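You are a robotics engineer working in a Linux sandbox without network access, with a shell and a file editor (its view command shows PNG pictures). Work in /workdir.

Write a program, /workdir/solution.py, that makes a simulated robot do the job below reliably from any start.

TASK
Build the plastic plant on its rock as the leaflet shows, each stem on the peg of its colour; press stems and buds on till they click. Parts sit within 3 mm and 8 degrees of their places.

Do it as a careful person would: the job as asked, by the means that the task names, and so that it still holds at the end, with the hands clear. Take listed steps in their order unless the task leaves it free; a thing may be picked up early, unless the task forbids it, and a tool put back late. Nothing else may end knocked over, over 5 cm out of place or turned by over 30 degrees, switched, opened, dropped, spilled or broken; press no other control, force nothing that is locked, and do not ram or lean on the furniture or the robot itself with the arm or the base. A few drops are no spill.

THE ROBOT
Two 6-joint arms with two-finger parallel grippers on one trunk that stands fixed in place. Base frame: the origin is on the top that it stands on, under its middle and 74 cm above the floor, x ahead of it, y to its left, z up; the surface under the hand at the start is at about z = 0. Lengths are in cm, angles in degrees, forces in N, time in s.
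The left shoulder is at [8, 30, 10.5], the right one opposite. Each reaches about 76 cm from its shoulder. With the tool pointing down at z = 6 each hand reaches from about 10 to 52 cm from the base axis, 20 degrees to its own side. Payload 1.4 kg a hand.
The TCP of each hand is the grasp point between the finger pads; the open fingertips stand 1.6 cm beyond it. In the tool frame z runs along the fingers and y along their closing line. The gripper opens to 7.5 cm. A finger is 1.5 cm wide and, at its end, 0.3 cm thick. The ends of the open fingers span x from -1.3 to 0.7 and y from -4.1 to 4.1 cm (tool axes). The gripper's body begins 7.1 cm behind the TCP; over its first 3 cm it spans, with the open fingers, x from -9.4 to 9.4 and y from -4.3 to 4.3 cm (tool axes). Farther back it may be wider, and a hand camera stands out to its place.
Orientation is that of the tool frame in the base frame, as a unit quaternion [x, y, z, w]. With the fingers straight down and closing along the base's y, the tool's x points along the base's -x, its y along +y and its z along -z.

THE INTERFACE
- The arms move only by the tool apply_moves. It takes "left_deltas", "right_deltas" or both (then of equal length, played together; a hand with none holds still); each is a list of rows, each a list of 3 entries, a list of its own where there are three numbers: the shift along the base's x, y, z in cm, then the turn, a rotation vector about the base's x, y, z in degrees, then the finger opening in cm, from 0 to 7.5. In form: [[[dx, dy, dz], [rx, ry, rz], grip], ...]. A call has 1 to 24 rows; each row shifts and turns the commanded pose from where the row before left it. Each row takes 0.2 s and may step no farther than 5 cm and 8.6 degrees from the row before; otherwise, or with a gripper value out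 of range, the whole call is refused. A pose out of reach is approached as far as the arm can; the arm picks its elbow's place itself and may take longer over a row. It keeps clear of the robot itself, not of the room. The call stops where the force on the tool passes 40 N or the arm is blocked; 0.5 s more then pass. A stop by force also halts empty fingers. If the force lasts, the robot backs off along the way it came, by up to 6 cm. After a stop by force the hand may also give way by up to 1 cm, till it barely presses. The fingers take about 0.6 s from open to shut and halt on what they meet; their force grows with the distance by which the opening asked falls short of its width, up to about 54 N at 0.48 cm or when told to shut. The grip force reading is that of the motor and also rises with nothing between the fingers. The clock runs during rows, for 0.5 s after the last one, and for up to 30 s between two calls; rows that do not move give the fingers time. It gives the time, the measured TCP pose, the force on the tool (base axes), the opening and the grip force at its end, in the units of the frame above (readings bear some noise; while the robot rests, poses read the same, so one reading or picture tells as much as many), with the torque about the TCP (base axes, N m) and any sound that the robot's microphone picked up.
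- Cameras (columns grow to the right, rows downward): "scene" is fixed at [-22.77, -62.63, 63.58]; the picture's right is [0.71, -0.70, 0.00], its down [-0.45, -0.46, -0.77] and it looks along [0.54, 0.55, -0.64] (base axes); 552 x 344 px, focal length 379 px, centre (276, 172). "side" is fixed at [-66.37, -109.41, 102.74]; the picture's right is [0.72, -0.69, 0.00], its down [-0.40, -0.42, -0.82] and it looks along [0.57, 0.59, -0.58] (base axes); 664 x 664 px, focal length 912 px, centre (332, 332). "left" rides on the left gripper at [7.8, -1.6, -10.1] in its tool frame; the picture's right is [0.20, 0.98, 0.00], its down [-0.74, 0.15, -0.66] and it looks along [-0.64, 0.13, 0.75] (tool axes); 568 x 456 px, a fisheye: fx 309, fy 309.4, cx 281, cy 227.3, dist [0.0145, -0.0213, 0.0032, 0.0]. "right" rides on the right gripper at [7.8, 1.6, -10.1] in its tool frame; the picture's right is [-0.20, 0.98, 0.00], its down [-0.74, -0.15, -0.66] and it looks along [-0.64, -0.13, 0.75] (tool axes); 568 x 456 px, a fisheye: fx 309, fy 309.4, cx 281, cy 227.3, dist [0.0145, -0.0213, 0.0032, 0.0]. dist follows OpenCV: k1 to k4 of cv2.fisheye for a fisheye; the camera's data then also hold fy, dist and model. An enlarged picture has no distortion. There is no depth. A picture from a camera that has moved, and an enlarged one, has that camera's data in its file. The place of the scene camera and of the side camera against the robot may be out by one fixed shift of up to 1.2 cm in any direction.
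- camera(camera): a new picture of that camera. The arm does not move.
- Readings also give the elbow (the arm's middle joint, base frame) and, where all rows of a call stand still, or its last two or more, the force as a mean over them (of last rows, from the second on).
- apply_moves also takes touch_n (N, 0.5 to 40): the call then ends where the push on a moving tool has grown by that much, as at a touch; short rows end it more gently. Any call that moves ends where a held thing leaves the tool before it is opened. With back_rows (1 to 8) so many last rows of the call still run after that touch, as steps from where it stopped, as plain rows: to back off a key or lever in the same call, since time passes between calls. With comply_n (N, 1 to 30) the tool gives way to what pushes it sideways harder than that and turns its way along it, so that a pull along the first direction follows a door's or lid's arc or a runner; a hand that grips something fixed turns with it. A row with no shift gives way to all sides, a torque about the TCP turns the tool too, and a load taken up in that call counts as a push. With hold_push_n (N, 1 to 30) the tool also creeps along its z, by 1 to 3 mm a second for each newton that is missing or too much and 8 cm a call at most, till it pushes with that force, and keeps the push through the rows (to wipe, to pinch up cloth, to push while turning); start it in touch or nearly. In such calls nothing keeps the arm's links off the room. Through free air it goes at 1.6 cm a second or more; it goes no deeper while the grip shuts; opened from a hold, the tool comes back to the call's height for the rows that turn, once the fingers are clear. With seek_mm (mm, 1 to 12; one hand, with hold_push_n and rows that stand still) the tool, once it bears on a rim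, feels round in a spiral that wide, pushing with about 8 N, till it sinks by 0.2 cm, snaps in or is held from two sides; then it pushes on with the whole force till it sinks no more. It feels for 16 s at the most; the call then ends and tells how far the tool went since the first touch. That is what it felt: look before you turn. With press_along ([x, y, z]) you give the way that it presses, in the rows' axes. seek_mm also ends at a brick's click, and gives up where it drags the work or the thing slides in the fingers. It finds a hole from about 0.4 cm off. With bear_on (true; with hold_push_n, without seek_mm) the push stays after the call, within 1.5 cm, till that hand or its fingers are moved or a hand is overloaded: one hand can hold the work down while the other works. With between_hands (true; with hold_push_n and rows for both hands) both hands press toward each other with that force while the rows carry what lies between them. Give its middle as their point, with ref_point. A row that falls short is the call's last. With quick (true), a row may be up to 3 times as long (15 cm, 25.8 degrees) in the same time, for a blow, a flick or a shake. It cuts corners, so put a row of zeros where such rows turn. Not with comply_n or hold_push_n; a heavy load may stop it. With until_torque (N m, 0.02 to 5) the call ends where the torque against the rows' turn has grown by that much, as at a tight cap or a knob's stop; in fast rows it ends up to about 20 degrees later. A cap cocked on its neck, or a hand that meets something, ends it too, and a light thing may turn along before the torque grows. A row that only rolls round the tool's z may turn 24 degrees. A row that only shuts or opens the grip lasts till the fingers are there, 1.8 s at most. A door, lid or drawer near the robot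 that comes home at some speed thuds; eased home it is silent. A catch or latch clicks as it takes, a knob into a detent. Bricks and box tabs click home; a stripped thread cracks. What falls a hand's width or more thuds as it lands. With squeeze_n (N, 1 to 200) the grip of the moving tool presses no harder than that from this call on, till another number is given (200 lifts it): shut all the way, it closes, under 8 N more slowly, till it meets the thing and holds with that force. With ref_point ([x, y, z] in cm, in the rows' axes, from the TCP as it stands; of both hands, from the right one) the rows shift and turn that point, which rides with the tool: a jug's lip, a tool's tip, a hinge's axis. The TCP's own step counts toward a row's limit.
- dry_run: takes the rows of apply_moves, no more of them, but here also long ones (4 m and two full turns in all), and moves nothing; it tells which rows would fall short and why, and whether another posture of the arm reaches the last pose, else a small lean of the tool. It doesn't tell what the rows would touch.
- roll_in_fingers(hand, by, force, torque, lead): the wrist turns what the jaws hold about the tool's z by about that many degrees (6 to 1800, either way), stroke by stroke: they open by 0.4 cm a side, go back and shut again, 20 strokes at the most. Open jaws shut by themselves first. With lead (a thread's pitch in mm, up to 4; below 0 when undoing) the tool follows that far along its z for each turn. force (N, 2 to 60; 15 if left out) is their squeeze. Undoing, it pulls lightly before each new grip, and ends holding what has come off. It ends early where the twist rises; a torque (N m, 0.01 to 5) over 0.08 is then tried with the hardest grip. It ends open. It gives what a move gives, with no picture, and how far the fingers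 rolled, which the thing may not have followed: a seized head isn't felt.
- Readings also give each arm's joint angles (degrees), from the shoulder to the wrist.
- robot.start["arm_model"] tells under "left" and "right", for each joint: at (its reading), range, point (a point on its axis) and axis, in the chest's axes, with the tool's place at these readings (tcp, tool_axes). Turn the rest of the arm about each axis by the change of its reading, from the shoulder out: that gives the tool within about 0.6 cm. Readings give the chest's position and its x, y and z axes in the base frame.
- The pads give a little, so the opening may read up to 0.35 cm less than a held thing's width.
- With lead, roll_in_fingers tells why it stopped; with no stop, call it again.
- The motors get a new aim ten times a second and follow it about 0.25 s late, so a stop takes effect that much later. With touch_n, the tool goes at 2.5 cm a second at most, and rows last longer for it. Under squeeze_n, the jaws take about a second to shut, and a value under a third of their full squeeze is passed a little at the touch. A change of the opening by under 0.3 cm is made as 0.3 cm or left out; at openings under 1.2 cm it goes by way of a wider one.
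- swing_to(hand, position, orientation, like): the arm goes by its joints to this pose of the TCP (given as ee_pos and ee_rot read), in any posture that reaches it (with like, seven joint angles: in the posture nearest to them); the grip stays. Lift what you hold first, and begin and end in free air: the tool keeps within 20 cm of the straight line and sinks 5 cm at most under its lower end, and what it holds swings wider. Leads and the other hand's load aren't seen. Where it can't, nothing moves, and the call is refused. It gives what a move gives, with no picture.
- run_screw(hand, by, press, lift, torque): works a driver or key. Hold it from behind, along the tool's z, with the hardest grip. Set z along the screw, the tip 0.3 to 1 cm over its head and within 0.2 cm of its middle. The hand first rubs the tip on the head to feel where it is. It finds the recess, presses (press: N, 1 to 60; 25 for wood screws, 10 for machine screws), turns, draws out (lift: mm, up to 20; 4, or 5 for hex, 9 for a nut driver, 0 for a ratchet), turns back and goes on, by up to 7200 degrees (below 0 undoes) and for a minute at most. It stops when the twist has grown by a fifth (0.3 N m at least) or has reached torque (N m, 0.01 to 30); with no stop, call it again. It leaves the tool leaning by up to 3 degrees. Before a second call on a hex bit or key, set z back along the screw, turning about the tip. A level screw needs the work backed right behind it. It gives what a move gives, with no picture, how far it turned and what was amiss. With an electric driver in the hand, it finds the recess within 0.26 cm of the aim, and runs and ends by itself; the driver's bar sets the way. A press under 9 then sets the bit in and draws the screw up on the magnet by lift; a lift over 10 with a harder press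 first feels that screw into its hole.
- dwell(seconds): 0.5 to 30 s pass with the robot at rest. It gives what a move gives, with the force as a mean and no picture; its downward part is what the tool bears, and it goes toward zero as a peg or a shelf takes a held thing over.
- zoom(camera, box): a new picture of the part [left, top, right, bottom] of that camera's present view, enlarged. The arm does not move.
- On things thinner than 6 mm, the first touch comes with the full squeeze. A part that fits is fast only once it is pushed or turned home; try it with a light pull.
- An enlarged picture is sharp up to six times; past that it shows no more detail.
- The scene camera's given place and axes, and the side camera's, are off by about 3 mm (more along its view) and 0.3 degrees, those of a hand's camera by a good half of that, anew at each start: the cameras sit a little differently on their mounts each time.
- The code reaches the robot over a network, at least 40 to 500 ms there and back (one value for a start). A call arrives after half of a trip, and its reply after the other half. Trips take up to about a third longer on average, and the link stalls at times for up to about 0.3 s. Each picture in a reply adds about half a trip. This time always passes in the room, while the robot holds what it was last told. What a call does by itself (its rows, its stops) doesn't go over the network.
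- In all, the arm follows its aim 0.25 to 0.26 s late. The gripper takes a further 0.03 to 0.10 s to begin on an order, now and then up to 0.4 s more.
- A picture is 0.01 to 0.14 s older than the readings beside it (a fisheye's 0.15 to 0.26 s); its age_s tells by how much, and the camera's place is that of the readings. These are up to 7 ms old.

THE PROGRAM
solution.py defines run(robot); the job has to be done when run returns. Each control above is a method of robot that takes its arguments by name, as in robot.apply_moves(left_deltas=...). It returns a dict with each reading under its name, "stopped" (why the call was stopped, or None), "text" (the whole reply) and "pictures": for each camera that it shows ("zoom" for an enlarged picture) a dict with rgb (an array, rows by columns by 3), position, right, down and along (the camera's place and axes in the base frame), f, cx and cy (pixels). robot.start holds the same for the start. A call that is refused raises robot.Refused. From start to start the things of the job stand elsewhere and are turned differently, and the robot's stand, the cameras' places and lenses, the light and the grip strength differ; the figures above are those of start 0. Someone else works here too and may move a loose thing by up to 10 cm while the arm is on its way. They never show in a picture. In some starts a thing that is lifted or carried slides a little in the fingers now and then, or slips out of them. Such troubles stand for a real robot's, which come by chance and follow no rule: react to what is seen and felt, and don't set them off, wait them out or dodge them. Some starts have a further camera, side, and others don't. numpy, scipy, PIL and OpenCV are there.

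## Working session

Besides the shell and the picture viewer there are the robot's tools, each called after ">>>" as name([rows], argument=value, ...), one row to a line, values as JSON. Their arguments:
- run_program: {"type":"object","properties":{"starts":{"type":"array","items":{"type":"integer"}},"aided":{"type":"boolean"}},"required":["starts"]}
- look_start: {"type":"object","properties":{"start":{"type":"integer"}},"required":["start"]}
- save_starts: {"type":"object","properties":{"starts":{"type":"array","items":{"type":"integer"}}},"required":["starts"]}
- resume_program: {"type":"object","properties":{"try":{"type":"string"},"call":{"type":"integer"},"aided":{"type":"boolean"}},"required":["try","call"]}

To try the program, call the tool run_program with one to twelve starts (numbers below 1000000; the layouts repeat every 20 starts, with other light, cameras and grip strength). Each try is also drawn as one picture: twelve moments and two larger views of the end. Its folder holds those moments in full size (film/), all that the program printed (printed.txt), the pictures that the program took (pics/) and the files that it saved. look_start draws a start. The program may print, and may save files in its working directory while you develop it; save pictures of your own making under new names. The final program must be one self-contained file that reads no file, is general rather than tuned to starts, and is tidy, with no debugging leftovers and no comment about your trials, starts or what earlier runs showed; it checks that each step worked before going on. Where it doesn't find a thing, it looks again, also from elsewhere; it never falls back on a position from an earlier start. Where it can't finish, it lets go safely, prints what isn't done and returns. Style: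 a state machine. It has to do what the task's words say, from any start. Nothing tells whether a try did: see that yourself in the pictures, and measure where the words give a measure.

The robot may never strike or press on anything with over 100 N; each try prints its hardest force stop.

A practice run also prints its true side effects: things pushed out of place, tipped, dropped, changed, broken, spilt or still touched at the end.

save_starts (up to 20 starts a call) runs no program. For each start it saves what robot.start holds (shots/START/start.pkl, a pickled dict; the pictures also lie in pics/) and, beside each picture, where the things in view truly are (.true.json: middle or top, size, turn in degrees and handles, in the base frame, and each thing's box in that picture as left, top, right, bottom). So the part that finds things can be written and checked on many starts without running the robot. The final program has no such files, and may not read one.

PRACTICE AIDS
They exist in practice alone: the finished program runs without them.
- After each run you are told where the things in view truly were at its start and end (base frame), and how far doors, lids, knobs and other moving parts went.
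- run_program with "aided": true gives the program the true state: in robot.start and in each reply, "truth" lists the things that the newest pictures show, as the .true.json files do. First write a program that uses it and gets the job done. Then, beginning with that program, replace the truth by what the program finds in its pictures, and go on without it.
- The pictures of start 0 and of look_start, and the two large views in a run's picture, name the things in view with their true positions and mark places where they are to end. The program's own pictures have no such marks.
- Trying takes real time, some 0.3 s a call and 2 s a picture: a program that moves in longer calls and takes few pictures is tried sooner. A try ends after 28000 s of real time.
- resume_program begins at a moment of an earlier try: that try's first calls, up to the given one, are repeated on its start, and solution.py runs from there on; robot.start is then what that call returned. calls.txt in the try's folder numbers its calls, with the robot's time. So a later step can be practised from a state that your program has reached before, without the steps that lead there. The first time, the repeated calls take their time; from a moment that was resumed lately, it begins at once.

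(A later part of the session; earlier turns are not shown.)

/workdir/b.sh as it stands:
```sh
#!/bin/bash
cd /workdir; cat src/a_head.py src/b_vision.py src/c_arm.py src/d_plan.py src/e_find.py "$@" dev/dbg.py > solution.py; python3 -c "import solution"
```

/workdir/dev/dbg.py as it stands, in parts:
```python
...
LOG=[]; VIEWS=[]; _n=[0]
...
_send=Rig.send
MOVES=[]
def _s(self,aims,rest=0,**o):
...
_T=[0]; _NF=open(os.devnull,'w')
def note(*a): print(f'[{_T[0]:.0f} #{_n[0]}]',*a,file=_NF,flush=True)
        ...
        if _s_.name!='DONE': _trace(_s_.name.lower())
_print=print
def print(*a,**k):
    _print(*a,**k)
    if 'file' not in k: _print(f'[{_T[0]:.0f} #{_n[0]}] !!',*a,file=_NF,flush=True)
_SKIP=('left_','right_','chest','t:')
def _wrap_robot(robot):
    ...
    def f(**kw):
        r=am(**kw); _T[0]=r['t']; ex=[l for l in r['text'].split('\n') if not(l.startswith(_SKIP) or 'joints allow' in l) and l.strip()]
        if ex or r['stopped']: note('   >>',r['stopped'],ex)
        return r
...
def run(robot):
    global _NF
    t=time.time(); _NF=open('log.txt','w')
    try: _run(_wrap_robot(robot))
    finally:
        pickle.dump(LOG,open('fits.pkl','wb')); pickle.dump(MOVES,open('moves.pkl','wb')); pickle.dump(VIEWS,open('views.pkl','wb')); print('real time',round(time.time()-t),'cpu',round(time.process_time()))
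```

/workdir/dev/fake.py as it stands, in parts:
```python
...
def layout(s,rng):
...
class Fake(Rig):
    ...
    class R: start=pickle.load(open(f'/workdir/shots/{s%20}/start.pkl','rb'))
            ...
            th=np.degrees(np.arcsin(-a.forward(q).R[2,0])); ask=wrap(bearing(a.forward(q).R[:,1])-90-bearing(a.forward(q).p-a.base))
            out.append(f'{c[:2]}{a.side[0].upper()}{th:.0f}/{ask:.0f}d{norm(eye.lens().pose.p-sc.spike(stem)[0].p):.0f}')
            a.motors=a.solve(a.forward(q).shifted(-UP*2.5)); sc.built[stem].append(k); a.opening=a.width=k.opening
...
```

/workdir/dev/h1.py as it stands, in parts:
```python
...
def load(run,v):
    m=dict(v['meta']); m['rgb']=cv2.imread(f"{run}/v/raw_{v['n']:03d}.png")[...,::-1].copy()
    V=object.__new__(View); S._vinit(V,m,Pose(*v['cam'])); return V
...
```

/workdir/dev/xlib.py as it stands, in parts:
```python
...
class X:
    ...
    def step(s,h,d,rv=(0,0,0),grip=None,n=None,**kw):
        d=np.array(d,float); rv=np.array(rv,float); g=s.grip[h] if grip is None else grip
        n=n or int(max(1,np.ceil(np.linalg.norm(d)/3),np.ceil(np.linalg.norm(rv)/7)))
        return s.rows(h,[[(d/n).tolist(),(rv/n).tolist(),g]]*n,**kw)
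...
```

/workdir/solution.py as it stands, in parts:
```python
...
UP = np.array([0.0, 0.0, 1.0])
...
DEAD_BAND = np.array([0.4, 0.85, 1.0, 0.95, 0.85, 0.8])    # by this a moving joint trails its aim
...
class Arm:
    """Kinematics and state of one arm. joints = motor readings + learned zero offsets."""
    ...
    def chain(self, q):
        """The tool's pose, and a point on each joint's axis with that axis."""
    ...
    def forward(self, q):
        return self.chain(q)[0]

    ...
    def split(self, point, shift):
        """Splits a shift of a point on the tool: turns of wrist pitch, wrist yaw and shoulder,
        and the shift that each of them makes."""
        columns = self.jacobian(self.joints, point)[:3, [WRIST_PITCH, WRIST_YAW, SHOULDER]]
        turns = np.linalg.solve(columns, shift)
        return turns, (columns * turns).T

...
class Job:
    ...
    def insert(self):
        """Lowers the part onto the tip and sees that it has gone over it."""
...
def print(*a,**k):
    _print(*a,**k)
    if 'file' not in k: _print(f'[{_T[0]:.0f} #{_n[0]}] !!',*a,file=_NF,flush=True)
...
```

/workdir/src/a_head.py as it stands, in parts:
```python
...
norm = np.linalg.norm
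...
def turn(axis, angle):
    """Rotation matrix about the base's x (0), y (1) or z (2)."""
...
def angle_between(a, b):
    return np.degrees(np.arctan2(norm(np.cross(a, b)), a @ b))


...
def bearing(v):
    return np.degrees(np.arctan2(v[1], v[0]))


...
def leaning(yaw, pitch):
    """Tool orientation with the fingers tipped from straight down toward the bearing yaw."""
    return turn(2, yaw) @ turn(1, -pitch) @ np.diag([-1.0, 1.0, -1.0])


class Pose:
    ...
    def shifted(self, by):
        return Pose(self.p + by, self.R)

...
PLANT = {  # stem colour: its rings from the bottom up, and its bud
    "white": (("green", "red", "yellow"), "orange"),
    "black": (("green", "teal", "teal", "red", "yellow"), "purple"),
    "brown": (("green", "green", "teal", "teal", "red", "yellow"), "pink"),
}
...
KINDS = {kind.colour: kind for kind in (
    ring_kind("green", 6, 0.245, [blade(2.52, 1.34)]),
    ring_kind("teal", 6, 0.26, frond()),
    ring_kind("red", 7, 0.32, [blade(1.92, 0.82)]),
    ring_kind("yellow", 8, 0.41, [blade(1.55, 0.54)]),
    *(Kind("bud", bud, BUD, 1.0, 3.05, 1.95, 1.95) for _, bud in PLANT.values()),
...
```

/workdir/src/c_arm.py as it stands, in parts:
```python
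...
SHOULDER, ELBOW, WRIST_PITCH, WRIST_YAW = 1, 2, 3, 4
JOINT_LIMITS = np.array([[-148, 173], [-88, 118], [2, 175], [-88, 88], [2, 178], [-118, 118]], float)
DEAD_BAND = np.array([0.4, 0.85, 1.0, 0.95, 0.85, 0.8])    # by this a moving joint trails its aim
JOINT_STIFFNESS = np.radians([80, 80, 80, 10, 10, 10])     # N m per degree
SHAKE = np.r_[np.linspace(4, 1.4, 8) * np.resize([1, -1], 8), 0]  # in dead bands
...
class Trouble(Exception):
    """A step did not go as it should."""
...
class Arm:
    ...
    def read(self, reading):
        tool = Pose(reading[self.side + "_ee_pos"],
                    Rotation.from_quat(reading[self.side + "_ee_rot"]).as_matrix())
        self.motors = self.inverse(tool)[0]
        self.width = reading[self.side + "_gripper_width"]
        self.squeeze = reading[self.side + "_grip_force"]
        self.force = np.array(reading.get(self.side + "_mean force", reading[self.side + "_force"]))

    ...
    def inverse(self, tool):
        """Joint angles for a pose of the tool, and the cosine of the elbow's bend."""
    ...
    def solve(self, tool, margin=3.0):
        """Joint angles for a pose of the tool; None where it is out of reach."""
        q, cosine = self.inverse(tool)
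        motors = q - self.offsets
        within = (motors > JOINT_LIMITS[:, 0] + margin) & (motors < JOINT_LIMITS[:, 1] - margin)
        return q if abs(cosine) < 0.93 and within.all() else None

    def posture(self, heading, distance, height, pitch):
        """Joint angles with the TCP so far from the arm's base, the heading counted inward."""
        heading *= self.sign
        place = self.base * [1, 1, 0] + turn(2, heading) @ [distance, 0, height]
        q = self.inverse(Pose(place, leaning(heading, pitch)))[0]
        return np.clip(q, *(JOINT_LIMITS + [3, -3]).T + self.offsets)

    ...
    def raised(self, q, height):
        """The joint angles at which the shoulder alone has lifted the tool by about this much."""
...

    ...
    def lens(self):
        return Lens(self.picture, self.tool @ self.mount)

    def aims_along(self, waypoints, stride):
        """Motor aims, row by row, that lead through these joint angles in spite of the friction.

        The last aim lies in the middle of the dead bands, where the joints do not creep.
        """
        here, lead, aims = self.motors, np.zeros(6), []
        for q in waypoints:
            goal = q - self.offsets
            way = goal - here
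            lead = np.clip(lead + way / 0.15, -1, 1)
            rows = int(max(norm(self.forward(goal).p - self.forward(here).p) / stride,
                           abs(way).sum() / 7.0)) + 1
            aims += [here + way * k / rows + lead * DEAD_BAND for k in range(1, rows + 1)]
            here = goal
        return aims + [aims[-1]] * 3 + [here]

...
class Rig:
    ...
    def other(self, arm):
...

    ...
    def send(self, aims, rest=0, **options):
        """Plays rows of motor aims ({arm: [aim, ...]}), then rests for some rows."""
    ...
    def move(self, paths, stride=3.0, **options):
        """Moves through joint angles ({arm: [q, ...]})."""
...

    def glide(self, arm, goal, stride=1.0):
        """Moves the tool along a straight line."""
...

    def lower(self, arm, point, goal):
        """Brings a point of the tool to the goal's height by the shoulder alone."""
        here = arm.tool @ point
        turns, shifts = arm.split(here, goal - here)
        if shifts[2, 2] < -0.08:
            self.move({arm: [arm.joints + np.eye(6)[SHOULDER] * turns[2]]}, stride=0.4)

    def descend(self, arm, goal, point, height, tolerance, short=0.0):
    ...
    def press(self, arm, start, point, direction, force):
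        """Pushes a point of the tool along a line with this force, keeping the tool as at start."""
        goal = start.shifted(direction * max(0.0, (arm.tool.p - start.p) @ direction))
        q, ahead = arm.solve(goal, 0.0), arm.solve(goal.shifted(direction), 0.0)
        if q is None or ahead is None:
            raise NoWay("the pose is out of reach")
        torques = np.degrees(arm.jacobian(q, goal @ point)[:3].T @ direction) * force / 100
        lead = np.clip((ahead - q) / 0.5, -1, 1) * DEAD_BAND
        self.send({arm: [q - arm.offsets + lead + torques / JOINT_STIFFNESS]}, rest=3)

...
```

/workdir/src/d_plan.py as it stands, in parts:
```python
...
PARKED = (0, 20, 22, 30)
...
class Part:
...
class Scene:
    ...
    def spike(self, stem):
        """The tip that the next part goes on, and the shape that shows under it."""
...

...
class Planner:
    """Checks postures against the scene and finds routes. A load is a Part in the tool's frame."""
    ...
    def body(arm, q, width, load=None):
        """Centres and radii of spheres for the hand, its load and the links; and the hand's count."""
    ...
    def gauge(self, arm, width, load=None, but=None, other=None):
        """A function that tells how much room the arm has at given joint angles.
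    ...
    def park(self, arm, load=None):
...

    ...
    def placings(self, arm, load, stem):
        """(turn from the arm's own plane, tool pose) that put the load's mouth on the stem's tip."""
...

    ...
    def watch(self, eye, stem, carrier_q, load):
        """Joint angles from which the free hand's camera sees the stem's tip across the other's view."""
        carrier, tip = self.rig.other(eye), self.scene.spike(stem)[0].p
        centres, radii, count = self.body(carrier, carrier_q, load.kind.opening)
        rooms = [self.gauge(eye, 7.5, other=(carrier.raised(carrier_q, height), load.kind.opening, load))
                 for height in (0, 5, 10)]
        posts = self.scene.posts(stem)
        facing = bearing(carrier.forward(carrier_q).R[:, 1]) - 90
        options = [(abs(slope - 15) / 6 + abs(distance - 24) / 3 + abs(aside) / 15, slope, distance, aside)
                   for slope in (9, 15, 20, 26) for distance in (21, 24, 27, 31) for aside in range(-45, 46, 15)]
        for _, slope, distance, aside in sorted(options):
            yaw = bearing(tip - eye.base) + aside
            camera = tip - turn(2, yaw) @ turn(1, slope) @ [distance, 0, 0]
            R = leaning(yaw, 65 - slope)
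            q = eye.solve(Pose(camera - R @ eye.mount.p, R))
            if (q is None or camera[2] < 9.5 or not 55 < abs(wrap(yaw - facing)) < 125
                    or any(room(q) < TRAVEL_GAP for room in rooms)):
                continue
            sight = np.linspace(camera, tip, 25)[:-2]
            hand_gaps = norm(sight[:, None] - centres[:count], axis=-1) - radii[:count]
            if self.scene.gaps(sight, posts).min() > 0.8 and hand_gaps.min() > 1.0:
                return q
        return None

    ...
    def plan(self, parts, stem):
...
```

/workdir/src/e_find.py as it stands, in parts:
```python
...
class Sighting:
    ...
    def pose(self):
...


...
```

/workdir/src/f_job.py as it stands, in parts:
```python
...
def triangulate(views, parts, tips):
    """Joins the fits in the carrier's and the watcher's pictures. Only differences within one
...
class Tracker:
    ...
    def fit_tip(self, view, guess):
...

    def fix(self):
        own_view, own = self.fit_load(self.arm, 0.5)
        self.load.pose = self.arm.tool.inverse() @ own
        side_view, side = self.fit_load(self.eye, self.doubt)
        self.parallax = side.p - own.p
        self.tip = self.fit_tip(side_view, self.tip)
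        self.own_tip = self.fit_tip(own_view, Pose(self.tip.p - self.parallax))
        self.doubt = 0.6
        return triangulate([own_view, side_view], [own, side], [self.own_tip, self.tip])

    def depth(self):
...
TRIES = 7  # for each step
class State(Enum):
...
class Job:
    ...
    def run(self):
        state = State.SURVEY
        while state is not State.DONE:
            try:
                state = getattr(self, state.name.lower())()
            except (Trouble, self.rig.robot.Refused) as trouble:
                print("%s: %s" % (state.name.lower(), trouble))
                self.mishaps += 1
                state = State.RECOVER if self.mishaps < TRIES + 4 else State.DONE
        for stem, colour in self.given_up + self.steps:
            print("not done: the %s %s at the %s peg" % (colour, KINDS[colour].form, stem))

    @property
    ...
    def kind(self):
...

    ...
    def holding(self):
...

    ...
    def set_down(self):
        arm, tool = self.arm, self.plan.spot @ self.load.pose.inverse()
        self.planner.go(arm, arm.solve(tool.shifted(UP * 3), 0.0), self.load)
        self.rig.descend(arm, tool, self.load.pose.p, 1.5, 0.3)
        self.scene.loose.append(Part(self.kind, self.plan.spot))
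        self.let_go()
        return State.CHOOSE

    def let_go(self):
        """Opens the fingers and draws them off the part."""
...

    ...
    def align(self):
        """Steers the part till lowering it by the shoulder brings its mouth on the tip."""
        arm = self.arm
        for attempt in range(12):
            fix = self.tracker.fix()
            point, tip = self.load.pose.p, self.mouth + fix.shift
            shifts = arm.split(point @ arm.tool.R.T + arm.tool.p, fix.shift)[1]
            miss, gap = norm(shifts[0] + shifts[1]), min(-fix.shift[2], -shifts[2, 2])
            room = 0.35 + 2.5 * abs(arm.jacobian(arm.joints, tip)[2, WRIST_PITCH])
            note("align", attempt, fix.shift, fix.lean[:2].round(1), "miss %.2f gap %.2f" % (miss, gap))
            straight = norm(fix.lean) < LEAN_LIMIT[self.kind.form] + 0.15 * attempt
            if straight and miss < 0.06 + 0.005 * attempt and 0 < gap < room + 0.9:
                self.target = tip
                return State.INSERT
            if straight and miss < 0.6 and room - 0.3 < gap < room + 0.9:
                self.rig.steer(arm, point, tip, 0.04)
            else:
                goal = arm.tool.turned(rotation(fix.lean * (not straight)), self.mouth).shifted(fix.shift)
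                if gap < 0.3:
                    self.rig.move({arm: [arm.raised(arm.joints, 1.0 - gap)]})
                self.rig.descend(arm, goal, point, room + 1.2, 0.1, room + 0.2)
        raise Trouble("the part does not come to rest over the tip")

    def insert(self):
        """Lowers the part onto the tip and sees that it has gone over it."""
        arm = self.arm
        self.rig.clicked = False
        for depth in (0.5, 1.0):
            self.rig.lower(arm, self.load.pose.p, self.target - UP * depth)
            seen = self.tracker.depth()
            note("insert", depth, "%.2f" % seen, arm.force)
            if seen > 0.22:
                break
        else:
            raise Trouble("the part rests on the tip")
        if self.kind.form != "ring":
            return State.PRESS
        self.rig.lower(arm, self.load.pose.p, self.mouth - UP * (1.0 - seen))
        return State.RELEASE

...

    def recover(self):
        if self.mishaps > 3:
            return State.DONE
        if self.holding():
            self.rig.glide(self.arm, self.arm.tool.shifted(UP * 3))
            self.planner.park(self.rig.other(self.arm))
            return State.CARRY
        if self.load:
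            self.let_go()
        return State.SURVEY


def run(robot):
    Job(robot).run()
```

View /workdir/tmp/m.png

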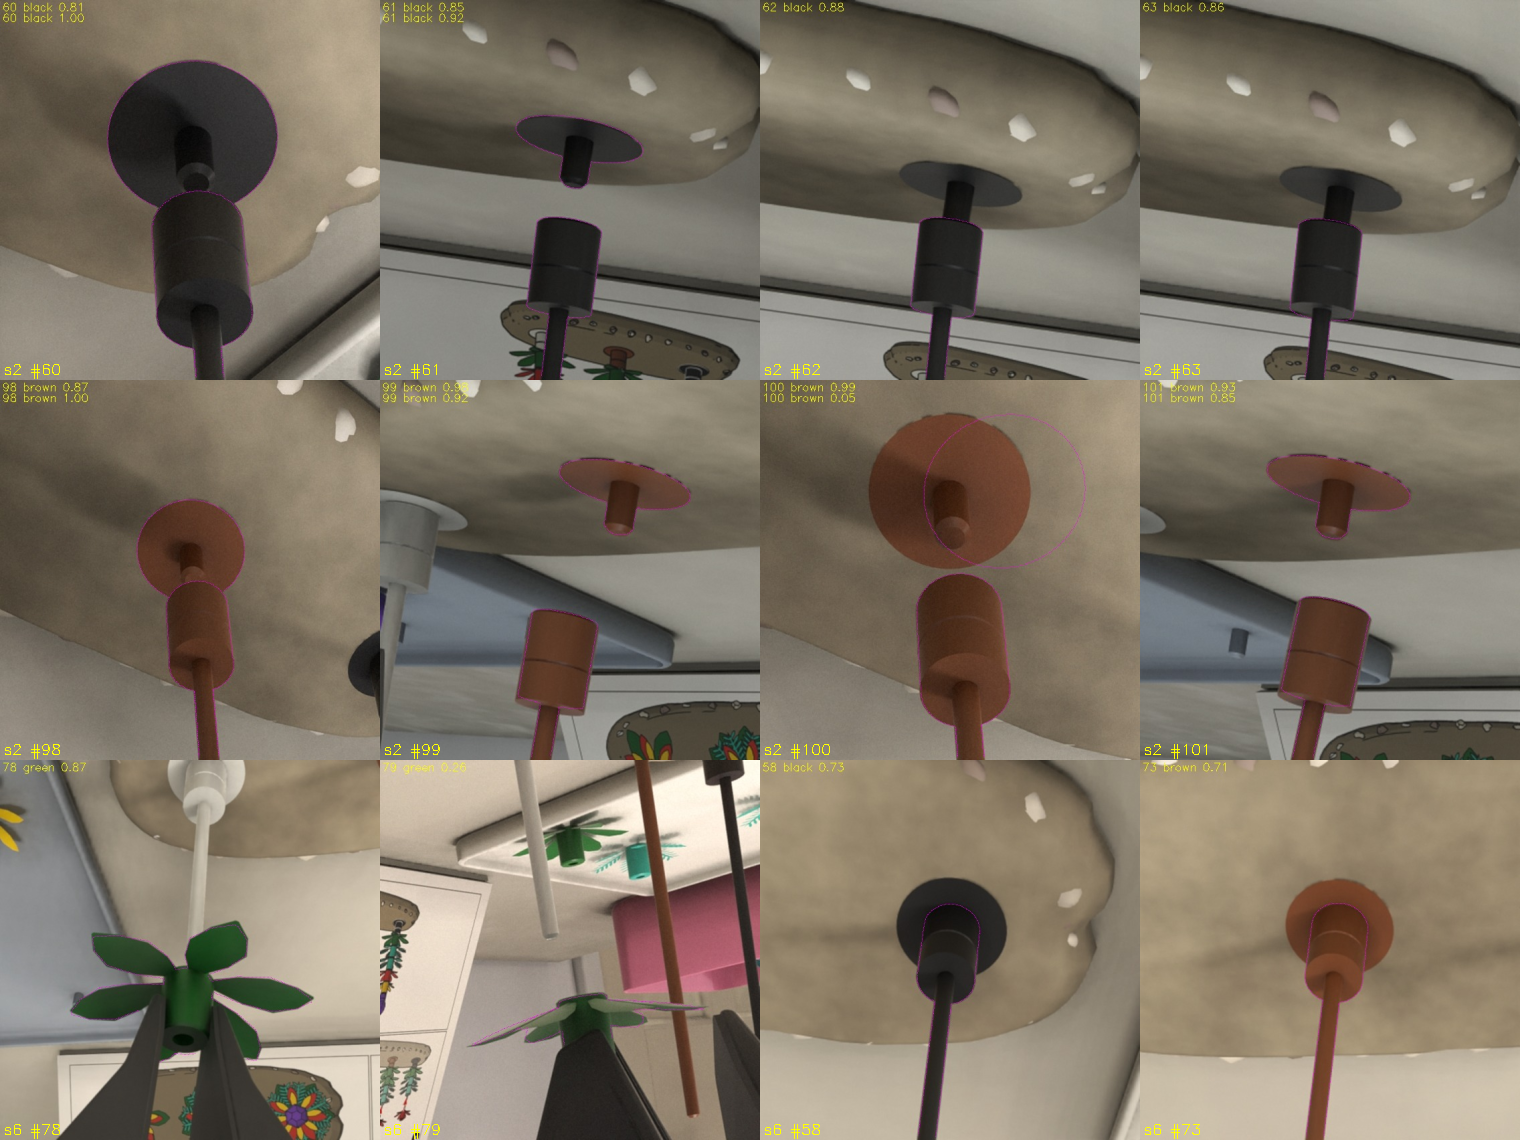

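```bash
cd /workdir && cat > dev/mv.py <<'EOF'
import sys,glob,pickle,numpy as np
sys.path.insert(0,'/workdir')
from solution import *
import builtins; print=builtins.print
np.set_printoptions(precision=2,suppress=True,linewidth=200)
r,s,a,b=map(int,sys.argv[1:5]); run=glob.glob(f'/workdir/runs/{r:03d}_start{s}')[0]
st=pickle.load(open(f'/workdir/shots/{s%20}/start.pkl','rb')); A={k:Arm(k,st) for k in('left','right')}
for m in pickle.load(open(run+'/moves.pkl','rb')):
    if a<=m['n']<=b:
        arm=A[m['side']]
        print(m['n'],m['side'][0],len(m['aims']),'want',m['aim']-m['m0'],'err',m['m']-m['aim'],'dp',arm.forward(m['m']).p-arm.forward(m['m0']).p)
print(m['m'])
EOF
python3 dev/mv.py 23 2 59 62; python3 dev/mv.py 23 2 67 70;  python3 dev/mv.py 23 2 75 80; python3 dev/mv.py 23 2 87 90
```

```text
59 r 6 want [-0.19 -2.55  4.7  -4.37 -0.07 -0.18] err [ 0.03  0.99  0.14 -0.16  0.09 -0.25] dp [ 0.23  0.03 -0.89]
59 r 5 want [ 0.    0.17  0.    0.    0.   -0.  ] err [ 0.06 -0.02 -0.15  0.16  0.05 -0.05] dp [-0.03  0.01 -0.06]
61 r 8 want [0.   1.73 0.   0.   0.   0.  ] err [ 0.1  -0.72  0.26 -0.21  0.01  0.1 ] dp [-0.08  0.04 -0.92]
62 r 7 want [0.   1.22 0.   0.   0.   0.  ] err [ 0.04 -0.95 -0.28  0.26  0.01  0.03] dp [-0.03  0.01 -0.09]
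[49.65 20.55 85.21 49.63 88.73 -2.58]
67 r 6 want [ 0.02 -1.75  3.43 -3.95  0.01  0.02] err [-0.    1.    0.11  0.01 -0.01 -0.1 ] dp [ 0.19  0.28 -0.92]
67 r 5 want [0.   0.18 0.   0.   0.   0.  ] err [ 0.03 -0.18  0.14 -0.12  0.02  0.08] dp [-0.02  0.01 -0.06]
69 r 8 want [0.   1.73 0.   0.   0.   0.  ] err [ 0.14 -0.67 -0.06  0.13 -0.   -0.09] dp [-0.11  0.03 -0.82]
70 r 7 want [0.   1.35 0.   0.   0.   0.  ] err [ 0.   -1.39  0.54 -0.5   0.    0.  ] dp [ 0.    0.   -0.21]
[49.65 20.55 85.21 49.63 88.73 -2.58]
75 r 6 want [-0.14 -1.23  2.54 -3.57 -0.05 -0.13] err [ 0.06  0.44  0.77 -0.1   0.   -0.09] dp [ 0.23  0.22 -0.79]
75 r 9 want [-0.06 -0.44 -0.77 -0.64 -0.    0.09] err [ 0.11  0.36  0.89 -0.13  0.09 -0.1 ] dp [0.15 0.23 0.07]
75 r 9 want [-0.11 -0.36 -0.89  0.15 -0.09  0.1 ] err [ 0.06  0.22  1.07 -0.34  0.01 -0.13] dp [ 0.02 -0.    0.03]
75 r 9 want [-0.06 -0.22 -1.07  0.35 -0.01  0.13] err [ 0.17  0.38  0.69  0.01  0.11 -0.05] dp [-0.06  0.03  0.04]
75 r 5 want [0.   0.46 0.   0.   0.   0.  ] err [ 0.1  -0.54  0.27 -0.18  0.02 -0.  ] dp [-0.08  0.02 -0.06]
77 r 9 want [-0.1   0.54 -0.27  0.21 -0.02  0.  ] err [ 0.11 -0.45  0.13  0.19 -0.02  0.01] dp [-0.08 -0.08 -0.04]
77 r 9 want [-0.11  0.45 -0.13 -0.18 -0.01 -0.01] err [ 0.09 -0.57  0.68 -0.68  0.21  0.06] dp [ 0.14  0.08 -0.12]
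77 r 9 want [-0.09  0.57 -0.68  0.51 -0.21 -0.06] err [ 0.09 -0.6   0.83 -0.62  0.21  0.05] dp [-0.   -0.01 -0.04]
77 r 9 want [-0.09  0.6  -0.83  0.66 -0.28 -0.05] err [ 0.07 -0.53  0.71  0.02  0.23 -0.02] dp [-0.13 -0.2  -0.06]
77 r 9 want [-0.07  0.53 -0.71 -0.1  -0.31  0.02] err [ 0.03 -0.35  0.41 -0.09  0.17 -0.08] dp [0.11 0.16 0.04]
77 r 9 want [-0.03  0.35 -0.41  0.28 -0.17  0.08] err [-0.   -0.58  0.8  -0.44  0.16 -0.11] dp [-0.03 -0.08 -0.01]
79 r 8 want [0.   1.76 0.   0.   0.   0.  ] err [ 0.02 -1.29  0.41 -0.11  0.04  0.05] dp [-0.07 -0.09 -0.58]
80 r 8 want [0.   1.71 0.   0.   0.   0.  ] err [ 0.04 -1.27  0.05 -0.   -0.08  0.  ] dp [-0.06  0.01 -0.37]
[49.65 20.55 85.21 49.63 88.73 -2.58]
87 r 9 want [-0.    0.21  0.05 -0.05 -0.65  0.08] err [ 0.03 -0.19  0.56 -0.41  0.19 -0.07] dp [-0.15  0.05 -0.3 ]
87 r 9 want [-0.03  0.19 -0.56  0.02 -0.11  0.07] err [-0.01 -0.15  0.5  -0.17  0.32 -0.05] dp [0.12 0.02 0.01]
87 r 9 want [ 0.01  0.15 -0.5   0.17 -0.42  0.05] err [ 0.04 -0.17  0.54 -0.19  0.15 -0.1 ] dp [-0.1   0.06  0.  ]
87 r 9 want [-0.04  0.17 -0.54  0.19 -0.01  0.1 ] err [ 0.03 -0.22  0.64 -0.28  0.15 -0.14] dp [ 0.05 -0.03 -0.  ]
89 r 7 want [0.   1.44 0.   0.   0.   0.  ] err [ 0.1  -1.18  0.32 -0.26  0.16  0.12] dp [-0.05  0.01 -0.35]
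90 r 8 want [0.   1.64 0.   0.   0.   0.  ] err [ 0.05 -0.52 -0.21  0.12  0.04 -0.01] dp [-0.02  0.03 -0.79]
[49.65 20.55 85.21 49.63 88.73 -2.58]
```

```bash
cd /workdir && sed -n 150,156p runs/023_start2/calls.txt | cut -c1-300; cat > dev/fr.py <<'EOF'
import sys,glob,pickle,numpy as np
sys.path.insert(0,'/workdir')
from solution import *
import builtins; print=builtins.print
np.set_printoptions(precision=2,suppress=True,linewidth=200)
def levers(arm,q):
    tool,pl,ax=arm.chain(q)
    com=[(pl[1]+pl[2])/2,(pl[2]+pl[3])/2,(pl[3]+pl[4])/2,(pl[4]+tool.p)/2]; m=[1.2,1.0,0.7,0.9]; first=[1,2,3,5]
    return np.array([sum(mi*9.81*np.cross((c-pl[j])/100,-UP)@ax[j] for c,mi,f in zip(com,m,first) if j<=f) for j in range(6)])
for run in sys.argv[1:]:
  for d in sorted(glob.glob(f'/workdir/runs/{int(run):03d}_*')):
    s=int(d.split('start')[1]); st=pickle.load(open(f'/workdir/shots/{s%20}/start.pkl','rb')); A={k:Arm(k,st) for k in('left','right')}
    M=[m for m in pickle.load(open(d+'/moves.pkl','rb')) if len(m['aims'])>=5 and np.allclose(m['aims'][-2],m['aims'][-3])]
    for side in A:
      out=[]
      for j in (0,1,2,3,4):
        X=[];Y=[]
        for m in M:
            if m['side']!=side: continue
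            lead=(m['aims'][-2]-m['aims'][-1])[j]
            if abs(lead)<DEAD_BAND[j]*.99 or abs(m['m']-m['m0'])[j]<.5: continue
            g=levers(A[side],m['m'])[j]; sg=np.sign(lead)
            X.append([sg,sg*abs(g),g,1] if j in(1,2) else [sg,1]); Y.append(m['aims'][-2][j]-m['m'][j])
        if len(X)>8:
            X=np.array(X);Y=np.array(Y); c=np.linalg.lstsq(X,Y,rcond=None)[0]; out.append(f'j{j} n{len(Y)} {c} sd{(X@c-Y).std():.2f}'+(f' g{abs(X[:,2]).min():.1f}-{abs(X[:,2]).max():.1f}' if j in(1,2) else ''))
      print(s,side[0],*out)
EOF
python3 dev/fr.py 23 22
```

```text
150 304.2 s apply_moves
151 306.5 s apply_moves
152 308.3 s apply_moves
153 308.6 s zoom
154 309.2 s zoom
155 311.7 s apply_moves
156 314.3 s apply_moves
2 l j0 n24 [0.59 0.12] sd0.32 j1 n24 [ 0.1   0.16  0.03 -0.41] sd0.20 g0.4-4.4 j2 n25 [ 0.04  0.15  0.34 -1.72] sd0.27 g4.8-6.3 j3 n25 [ 1.07 -0.26] sd0.29 j4 n22 [0.8  0.12] sd0.33
2 r j0 n34 [ 0.34 -0.16] sd0.28 j1 n67 [ 0.09  0.15  0.01 -0.02] sd0.27 g1.2-10.6 j2 n54 [ 0.1   0.19 -0.61  2.91] sd0.42 g4.8-5.8 j3 n53 [0.82 0.14] sd0.30 j4 n27 [ 0.7  -0.14] sd0.29
6 l j0 n29 [ 0.47 -0.02] sd0.19 j1 n60 [ 0.2   0.14 -0.04 -0.11] sd0.22 g1.4-12.0 j2 n45 [ 1.41 -0.07  0.07 -0.39] sd0.41 g4.9-6.1 j3 n43 [ 1.12 -0.26] sd0.27 j4 n26 [ 0.66 -0.11] sd0.23
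6 r j0 n18 [0.4  0.05] sd0.17 j1 n18 [ 0.04  0.41 -0.32  0.34] sd0.13 g1.0-9.5 j2 n18 [ 1.24 -0.05  0.16 -1.02] sd0.19 g4.9-6.4 j3 n18 [ 0.95 -0.26] sd0.17 j4 n15 [ 0.75 -0.1 ] sd0.22
0 l j1 n9 [ 0.2   0.12 -0.02 -0.03] sd0.15 g1.2-6.7 j2 n9 [ 3.75 -0.54  0.58 -3.11] sd0.17 g4.8-5.3
0 r
1 l j0 n10 [ 0.62 -0.22] sd0.33 j1 n11 [ 0.17  0.16 -0.05  0.03] sd0.14 g1.0-6.7 j2 n11 [-1.44  0.46  0.48 -2.8 ] sd0.30 g4.9-5.3 j3 n11 [0.77 0.09] sd0.18
1 r j1 n10 [ 4.06 -0.71 -1.4   4.43] sd0.25 g1.3-3.9 j2 n10 [ 11.04  -1.97   2.53 -12.99] sd0.24 g4.7-5.3 j3 n10 [0.91 0.  ] sd0.36
11 l
11 r j1 n9 [-0.57  0.7  -0.47  0.17] sd0.18 g1.1-5.1 j2 n9 [ 1.45 -0.13  1.15 -6.16] sd0.19 g4.9-5.3 j3 n9 [0.77 0.02] sd0.12
13 l j1 n9 [ 0.32  0.09 -0.01 -0.18] sd0.09 g1.1-6.5 j2 n9 [-2.53  0.64  0.23 -1.25] sd0.06 g4.9-5.3 j3 n9 [ 0.8  -0.15] sd0.17
13 r
15 l
15 r j1 n9 [ 0.98 -0.37  0.44 -0.61] sd0.15 g1.2-6.6 j2 n9 [-2.59  0.72  0.05 -0.56] sd0.24 g4.8-5.3 j3 n9 [ 0.9  -0.01] sd0.21
5 l j1 n9 [ 0.32  0.06  0.1  -0.38] sd0.18 g1.0-6.7 j2 n9 [  1.66  -0.12   2.38 -12.54] sd0.16 g4.8-5.3 j3 n9 [ 1.01 -0.12] sd0.32
5 r
6 l
6 r
7 l j1 n9 [ 0.44  0.05 -0.08  0.07] sd0.10 g0.9-5.2 j2 n9 [-15.54   3.15  -0.87   4.46] sd0.40 g4.9-5.3 j3 n9 [ 0.58 -0.18] sd0.40
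7 r
```

```bash
cd /workdir && python3 - <<'EOF'
def sub(path,*pairs):
    s=open(path).read()
    for a,b in pairs:
        assert s.count(a)==1,(path,a,s.count(a))
        s=s.replace(a,b)
    open(path,'w').write(s)
open('/workdir/dev/ed.py','w').write('''def sub(path,*pairs):
    s=open('/workdir/'+path).read()
    for a,b in pairs:
        assert s.count(a)==1,(path,a,s.count(a))
        s=s.replace(a,b)
    open('/workdir/'+path,'w').write(s)
''')
sub('src/c_arm.py',
("DEAD_BAND = np.array([0.4, 0.85, 1.0, 0.95, 0.85, 0.8])    # by this a moving joint trails its aim\n",
 "DEAD_BAND = np.array([0.45, 0.12, 1.05, 0.95, 0.78, 0.8])  # by this a moving joint trails its aim\n"
 "LOAD_BAND = np.array([0.0162, 0.0125, 0.0118, 0.0066])     # the shoulder by more, per cm that\n"
 "                                                           # elbow, wrist, hand and TCP stand out\n"),
('''    def aims_along(self, waypoints, stride):''','''    def dead_band(self, q):
        tool, places, axes = self.chain(q)
        levers = (np.r_[places[2:5], [tool.p]] - places[SHOULDER]) @ np.cross(axes[SHOULDER], UP)
        return DEAD_BAND + np.eye(6)[SHOULDER] * abs(LOAD_BAND @ levers)

    def aims_along(self, waypoints, stride):'''),
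("            aims += [here + way * k / rows + lead * DEAD_BAND for k in range(1, rows + 1)]\n",
 "            aims += [q + lead * self.dead_band(q) for q in np.linspace(here, goal, rows + 1)[1:]]\n"),
('''    def lower(self, arm, point, goal):
        """Brings a point of the tool to the goal's height by the shoulder alone."""
        here = arm.tool @ point
        turns, shifts = arm.split(here, goal - here)
        if shifts[2, 2] < -0.08:
            self.move({arm: [arm.joints + np.eye(6)[SHOULDER] * turns[2]]}, stride=0.4)
''','''    def nod(self, arm, q):
        """Turns the shoulder alone to its angle in q; the other joints keep their aims."""
        shoulder = np.arange(6) == SHOULDER
        aims = arm.aims_along([np.where(shoulder, q, arm.joints)], 0.4)
        self.send({arm: [np.where(shoulder, aim, arm.aim) for aim in aims]})

    def lower(self, arm, point, goal):
        """Brings a point of the tool down to the goal's height by the shoulder alone."""
        here = arm.tool @ point
        turns, shifts = arm.split(here, goal - here)
        if shifts[2, 2] < -0.08:
            self.nod(arm, arm.joints + turns[2])
'''),
("        lead = np.clip((ahead - q) / 0.5, -1, 1) * DEAD_BAND\n","        lead = np.clip((ahead - q) / 0.5, -1, 1) * arm.dead_band(q) * 0.7\n"),
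)
sub('src/d_plan.py',
('''        options = [(abs(slope - 15) / 6 + abs(distance - 24) / 3 + abs(aside) / 15, slope, distance, aside)
                   for slope in (9, 15, 20, 26) for distance in (21, 24, 27, 31) for aside in range(-45, 46, 15)]''',
'''        slopes = (32, 27, 38) if load.kind.period else (15, 20, 10, 26)  # leaves glare when seen flat
        options = [(rank + abs(distance - 24) / 3 + abs(aside) / 15, slope, distance, aside)
                   for rank, slope in enumerate(slopes) for distance in (21, 24, 27, 31)
                   for aside in range(-45, 46, 15)]'''))
sub('src/f_job.py',
('''        self.own_tip = self.fit_tip(own_view, Pose(self.tip.p - self.parallax))
        self.doubt = 0.6
        return triangulate([own_view, side_view], [own, side], [self.own_tip, self.tip])
''','''        fix = triangulate([own_view, side_view], [own, side], [self.fit_tip(own_view, self.own_tip), self.tip])
        self.own_tip, self.doubt = Pose(own.p + fix.shift), 0.7
        return fix
'''),
('''        self.tip = self.fit_tip(side_view, self.tip)
''','''        if not self.load.kind.period:
            self.tip = self.fit_tip(side_view, self.tip)
'''),
("shifts = arm.split(point @ arm.tool.R.T + arm.tool.p, fix.shift)[1]","shifts = arm.split(self.mouth, fix.shift)[1]"),
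('''                    self.rig.move({arm: [arm.raised(arm.joints, 1.0 - gap)]})
''','''                    self.rig.nod(arm, arm.raised(arm.joints, 1.0 - gap))
'''),
('''        for depth in (0.5, 1.0):''','''        for depth in (0.6, 1.1):'''),
('''        else:
            raise Trouble("the part rests on the tip")
''','''        else:
            self.rig.nod(arm, arm.raised(arm.joints, 1.0))
            self.mishaps += 1
            note("!! rests on the tip")
            return State.ALIGN if self.mishaps < TRIES else State.RECOVER
'''),
('''    def recover(self):
        if self.mishaps > 3:
            return State.DONE
        if self.holding():
            self.rig.glide(self.arm, self.arm.tool.shifted(UP * 3))
            self.planner.park(self.rig.other(self.arm))
            return State.CARRY
        if self.load:
            self.let_go()
        return State.SURVEY
''','''    def recover(self):
        """Gets clear and tries again; after too many tries it leaves that stem as it is."""
        if self.holding():
            self.rig.glide(self.arm, self.arm.tool.shifted(UP * 3))
            self.planner.park(self.rig.other(self.arm))
            if self.mishaps >= TRIES:
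                self.plan.spot = self.plan.part.pose.shifted([-2.5 * (self.kind.form == "stem"), 0, 0])
            return State.SET_DOWN if self.plan.spot else State.CARRY
        if self.load:
            self.let_go()
        if self.mishaps >= TRIES and self.steps:
            stem, self.mishaps = self.stem, 0
            self.given_up += [step for step in self.steps if step[0] == stem]
            self.steps = [step for step in self.steps if step[0] != stem]
            return State.CHOOSE
        return State.SURVEY
'''),
('''        self.let_go()
        return State.CHOOSE
''','''        self.let_go()
        return State.CHOOSE if self.mishaps < TRIES else State.RECOVER
'''),
('''        for stem, colour in self.given_up + self.steps:
            print("not done: the %s %s at the %s peg" % (colour, KINDS[colour].form, stem))
''','''        for stem in PLANT:
            left = [colour + " " + KINDS[colour].form for at, colour in self.given_up + self.steps if at == stem]
            if left:
                print("not done at the %s peg: %s" % (stem, ", ".join(left)))
'''),
)
sub('dev/dbg.py',("r=am(**kw); _T[0]=r['t'];","r=am(**kw); _T[0]=r['t']; REP.append({k:v for k,v in r.items() if k not in('pictures','text')});"),
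("MOVES=[]","MOVES=[]; REP=[]"),("pickle.dump(LOG,","pickle.dump(REP,open('rep.pkl','wb')); pickle.dump(LOG,"),
("    _print(*a,**k)\n","    _NP[0]+='file' not in k\n    if 'file' in k or _NP[0]<6 or a[0].startswith(('not done','real')): _print(*a,**k)\n"),("_print=print\n","_print=print; _NP=[0]\n"))
EOF
./b.sh src/f_job.py && cd dev && python3 fake.py 0 2 6 15 | cut -c1-420
```

```text
Still running in the background as job /tmp/bash_jobs.1000/dc151f111d45 (pid 4742).
```

```bash
cat /tmp/bash_jobs.1000/dc151f111d45/stdout /tmp/bash_jobs.1000/dc151f111d45/stderr; ps aux | grep fake | head -3
```

```text
agent     4772  0.0  0.0   4320  2672 ?        S    02:46   0:00 grep fake
```

```bash
kill -- -$(cat /tmp/bash_jobs.1000/dc151f111d45/pid); cd /workdir/dev && cat > w1.py <<'EOF'
from fake import *
s=2
class R: start=pickle.load(open(f'/workdir/shots/{s%20}/start.pkl','rb'))
rig=Fake(R); rig.legs=[]; sc=layout(s,np.random.default_rng(s)); P=Planner(rig,sc)
for st in PLANT: sc.built[st].append(KINDS[st])
for a in rig.arms: a.motors=a.posture(*PARKED)
k=KINDS['green']; carrier,eye=rig.arms
R0=leaning(0,22); load=Part(k,Pose(UP*1.6-R0@[.05,0,1],R0).inverse())
for stem in PLANT:
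    tool=P.placings(carrier,load,stem)[0][1]; q=carrier.solve(tool.shifted(UP*1.5)); tip=sc.spike(stem)[0].p
    centres,radii,count=P.body(carrier,q,2.6); rooms=[P.gauge(eye,7.5,other=(carrier.raised(q,h),2.6,load)) for h in(0,5,10)]
    for slope in (15,22,27,32,38):
        o=[]
        for d in (21,24,27,31):
            yaw=bearing(tip-eye.base); cam=tip-turn(2,yaw)@turn(1,slope)@[d,0,0]; Rr=leaning(yaw,65-slope); w=eye.solve(Pose(cam-Rr@eye.mount.p,Rr))
            sight=np.linspace(cam,tip,25)[:-2]; hg=(norm(sight[:,None]-centres[:count],axis=-1)-radii[:count]).min()
            o.append('None' if w is None else f'room {min(r(w) for r in rooms):.1f} hand {hg:.1f}')
        print(stem,slope,o)
EOF
timeout 100 python3 w1.py
```

```text
white 15 ['room -1.4 hand 1.7', 'room 0.5 hand 1.8', 'room 2.9 hand 1.7', 'room 1.5 hand 1.7']
white 22 ['room -1.9 hand 1.4', 'room -1.2 hand 1.5', 'room 1.7 hand 1.5', 'room 3.4 hand 1.4']
white 27 ['room -3.5 hand 1.2', 'room -1.7 hand 1.2', 'room 0.1 hand 1.3', 'room 3.7 hand 1.2']
white 32 ['room -4.7 hand 1.0', 'room -2.6 hand 1.0', 'room -1.0 hand 1.1', 'room 1.9 hand 1.0']
white 38 ['room -5.2 hand 0.7', 'room -4.4 hand 0.7', 'room -2.7 hand 0.8', 'room -0.3 hand 0.7']
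```

```bash
cd /workdir/dev && time timeout 20 python3 -X faulthandler -c "
import faulthandler; faulthandler.dump_traceback_later(8)
exec(open('w1.py').read())" 2>&1 | tail -22
```

```text
white 15 ['room -1.4 hand 1.7', 'room 0.5 hand 1.8', 'room 2.9 hand 1.7', 'room 1.5 hand 1.7']
white 22 ['room -1.9 hand 1.4', 'room -1.2 hand 1.5', 'room 1.7 hand 1.5', 'room 3.4 hand 1.4']
white 27 ['room -3.5 hand 1.2', 'room -1.7 hand 1.2', 'room 0.1 hand 1.3', 'room 3.7 hand 1.2']
white 32 ['room -4.7 hand 1.0', 'room -2.6 hand 1.0', 'room -1.0 hand 1.1', 'room 1.9 hand 1.0']
white 38 ['room -5.2 hand 0.7', 'room -4.4 hand 0.7', 'room -2.7 hand 0.8', 'room -0.3 hand 0.7']
real	0m0.625s
user	0m0.771s
sys	0m0.054s
```

```bash
cd /workdir/dev && python3 - <<'EOF'
from ed import sub
sub('dev/dbg.py',("if 'file' in k or _NP[0]<6 or","if 'file' in k or _NP[0]<6 or _NF.name==os.devnull or"))
sub('src/d_plan.py',("slopes = (32, 27, 38) if","slopes = (30, 26, 34, 22) if"),("for distance in (21, 24, 27, 31)","for distance in (24, 27, 30, 33)"),
("R = leaning(yaw, 65 - slope)","R = leaning(yaw, 74 - slope)"),("hand_gaps.min() > 1.0","hand_gaps.min() > 0.7"))
sub('dev/fake.py',("d{norm(eye.lens().pose.p-sc.spike(stem)[0].p):.0f}'","d{norm(eye.lens().pose.p-sc.spike(stem)[0].p):.0f}s{90-angle_between(eye.lens().pose.p-sc.spike(stem)[0].p,UP):.0f}'"))
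EOF
cd .. && ./b.sh src/f_job.py && cd dev && timeout 300 python3 -u fake.py 0 2 6 15 | cut -c1-520
```

```text
0 10 s legs [  0 109  15   1] whR22/-4d27s15 blR22/3d27s15 brR22/-3d27s15 grR22/-1d27s26 grL22/-2d27s26 grR22/3d27s26 grL30/-3d27s26 teL22/4d27s26 teL22/-1d27s26 teL30/3d27s26 teL30/10d27s26 reR22/-1d27s26 reR22/-1d27s26 reR22/-16d27s26 yeR22/-2d27s26 yeR22/1d27s26 yeR22/-2d27s26 orR22/-4d27s15 shift[purple r [ 41.6 -29.5]->[28.5  8.8]] puR58/-0d24s15 piR22/-2d24s15
2 12 s legs [  0 118  10] whR22/-3d27s15 blR22/-3d27s15 brR22/0d27s15 grL22/-4d30s30 grL22/1d27s26 grL22/-4d30s30 grL22/1d27s26 teL22/-1d27s26 teL22/0d27s26 teL22/-3d27s26 teL22/-4d30s30 reR22/-1d27s26 reL22/1d27s26 shift[red r [ 15.5 -33.1]->[ 33.7 -22.7]] reR22/-1d27s26 yeR22/0d27s26 yeR30/-4d27s26 yeR22/-0d27s26 shift[orange r [ 41.4 -33.1]->[ 34.5 -24. ]] orR68/2d24s15 puR30/-3d24s15 piR22/4d24s15
6 12 s legs [ 0 92 33] whL22/-5d27s15 blL38/-2d27s15 brL22/2d27s15 grL22/5d27s26 grL22/3d30s26 grL22/-3d30s30 grL22/-6d30s30 teL22/2d30s26 teL22/-1d30s26 teL22/1d30s30 teL22/2d30s30 reL22/6d27s26 reL22/-4d30s26 reL30/-6d27s26 yeL22/10d27s26 yeL22/-3d30s26 yeL22/-0d30s30 orR58/-2d24s15 shift[purple l [41.6  0.5]->[27.8 37.5]] puL58/1d27s15 piR68/22d24s15
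15 9 s legs [  0 111  14] whR22/-2d27s15 blR30/1d27s15 brR22/2d27s15 grL22/-11d30s30 grL22/-3d27s26 grL22/2d27s26 grL22/-4d27s26 teL22/1d27s26 teL22/0d27s26 teL22/-2d27s26 teL22/-2d27s26 reR22/2d27s26 reL30/3d27s26 reR30/2d27s26 yeR22/2d27s26 yeL22/-4d27s26 yeR30/-0d27s26 orR22/2d24s15 shift[purple r [ 40.8 -13.1]->[26.6 -8.1]] puR58/1d24s15 piR85/-6d24s15
```

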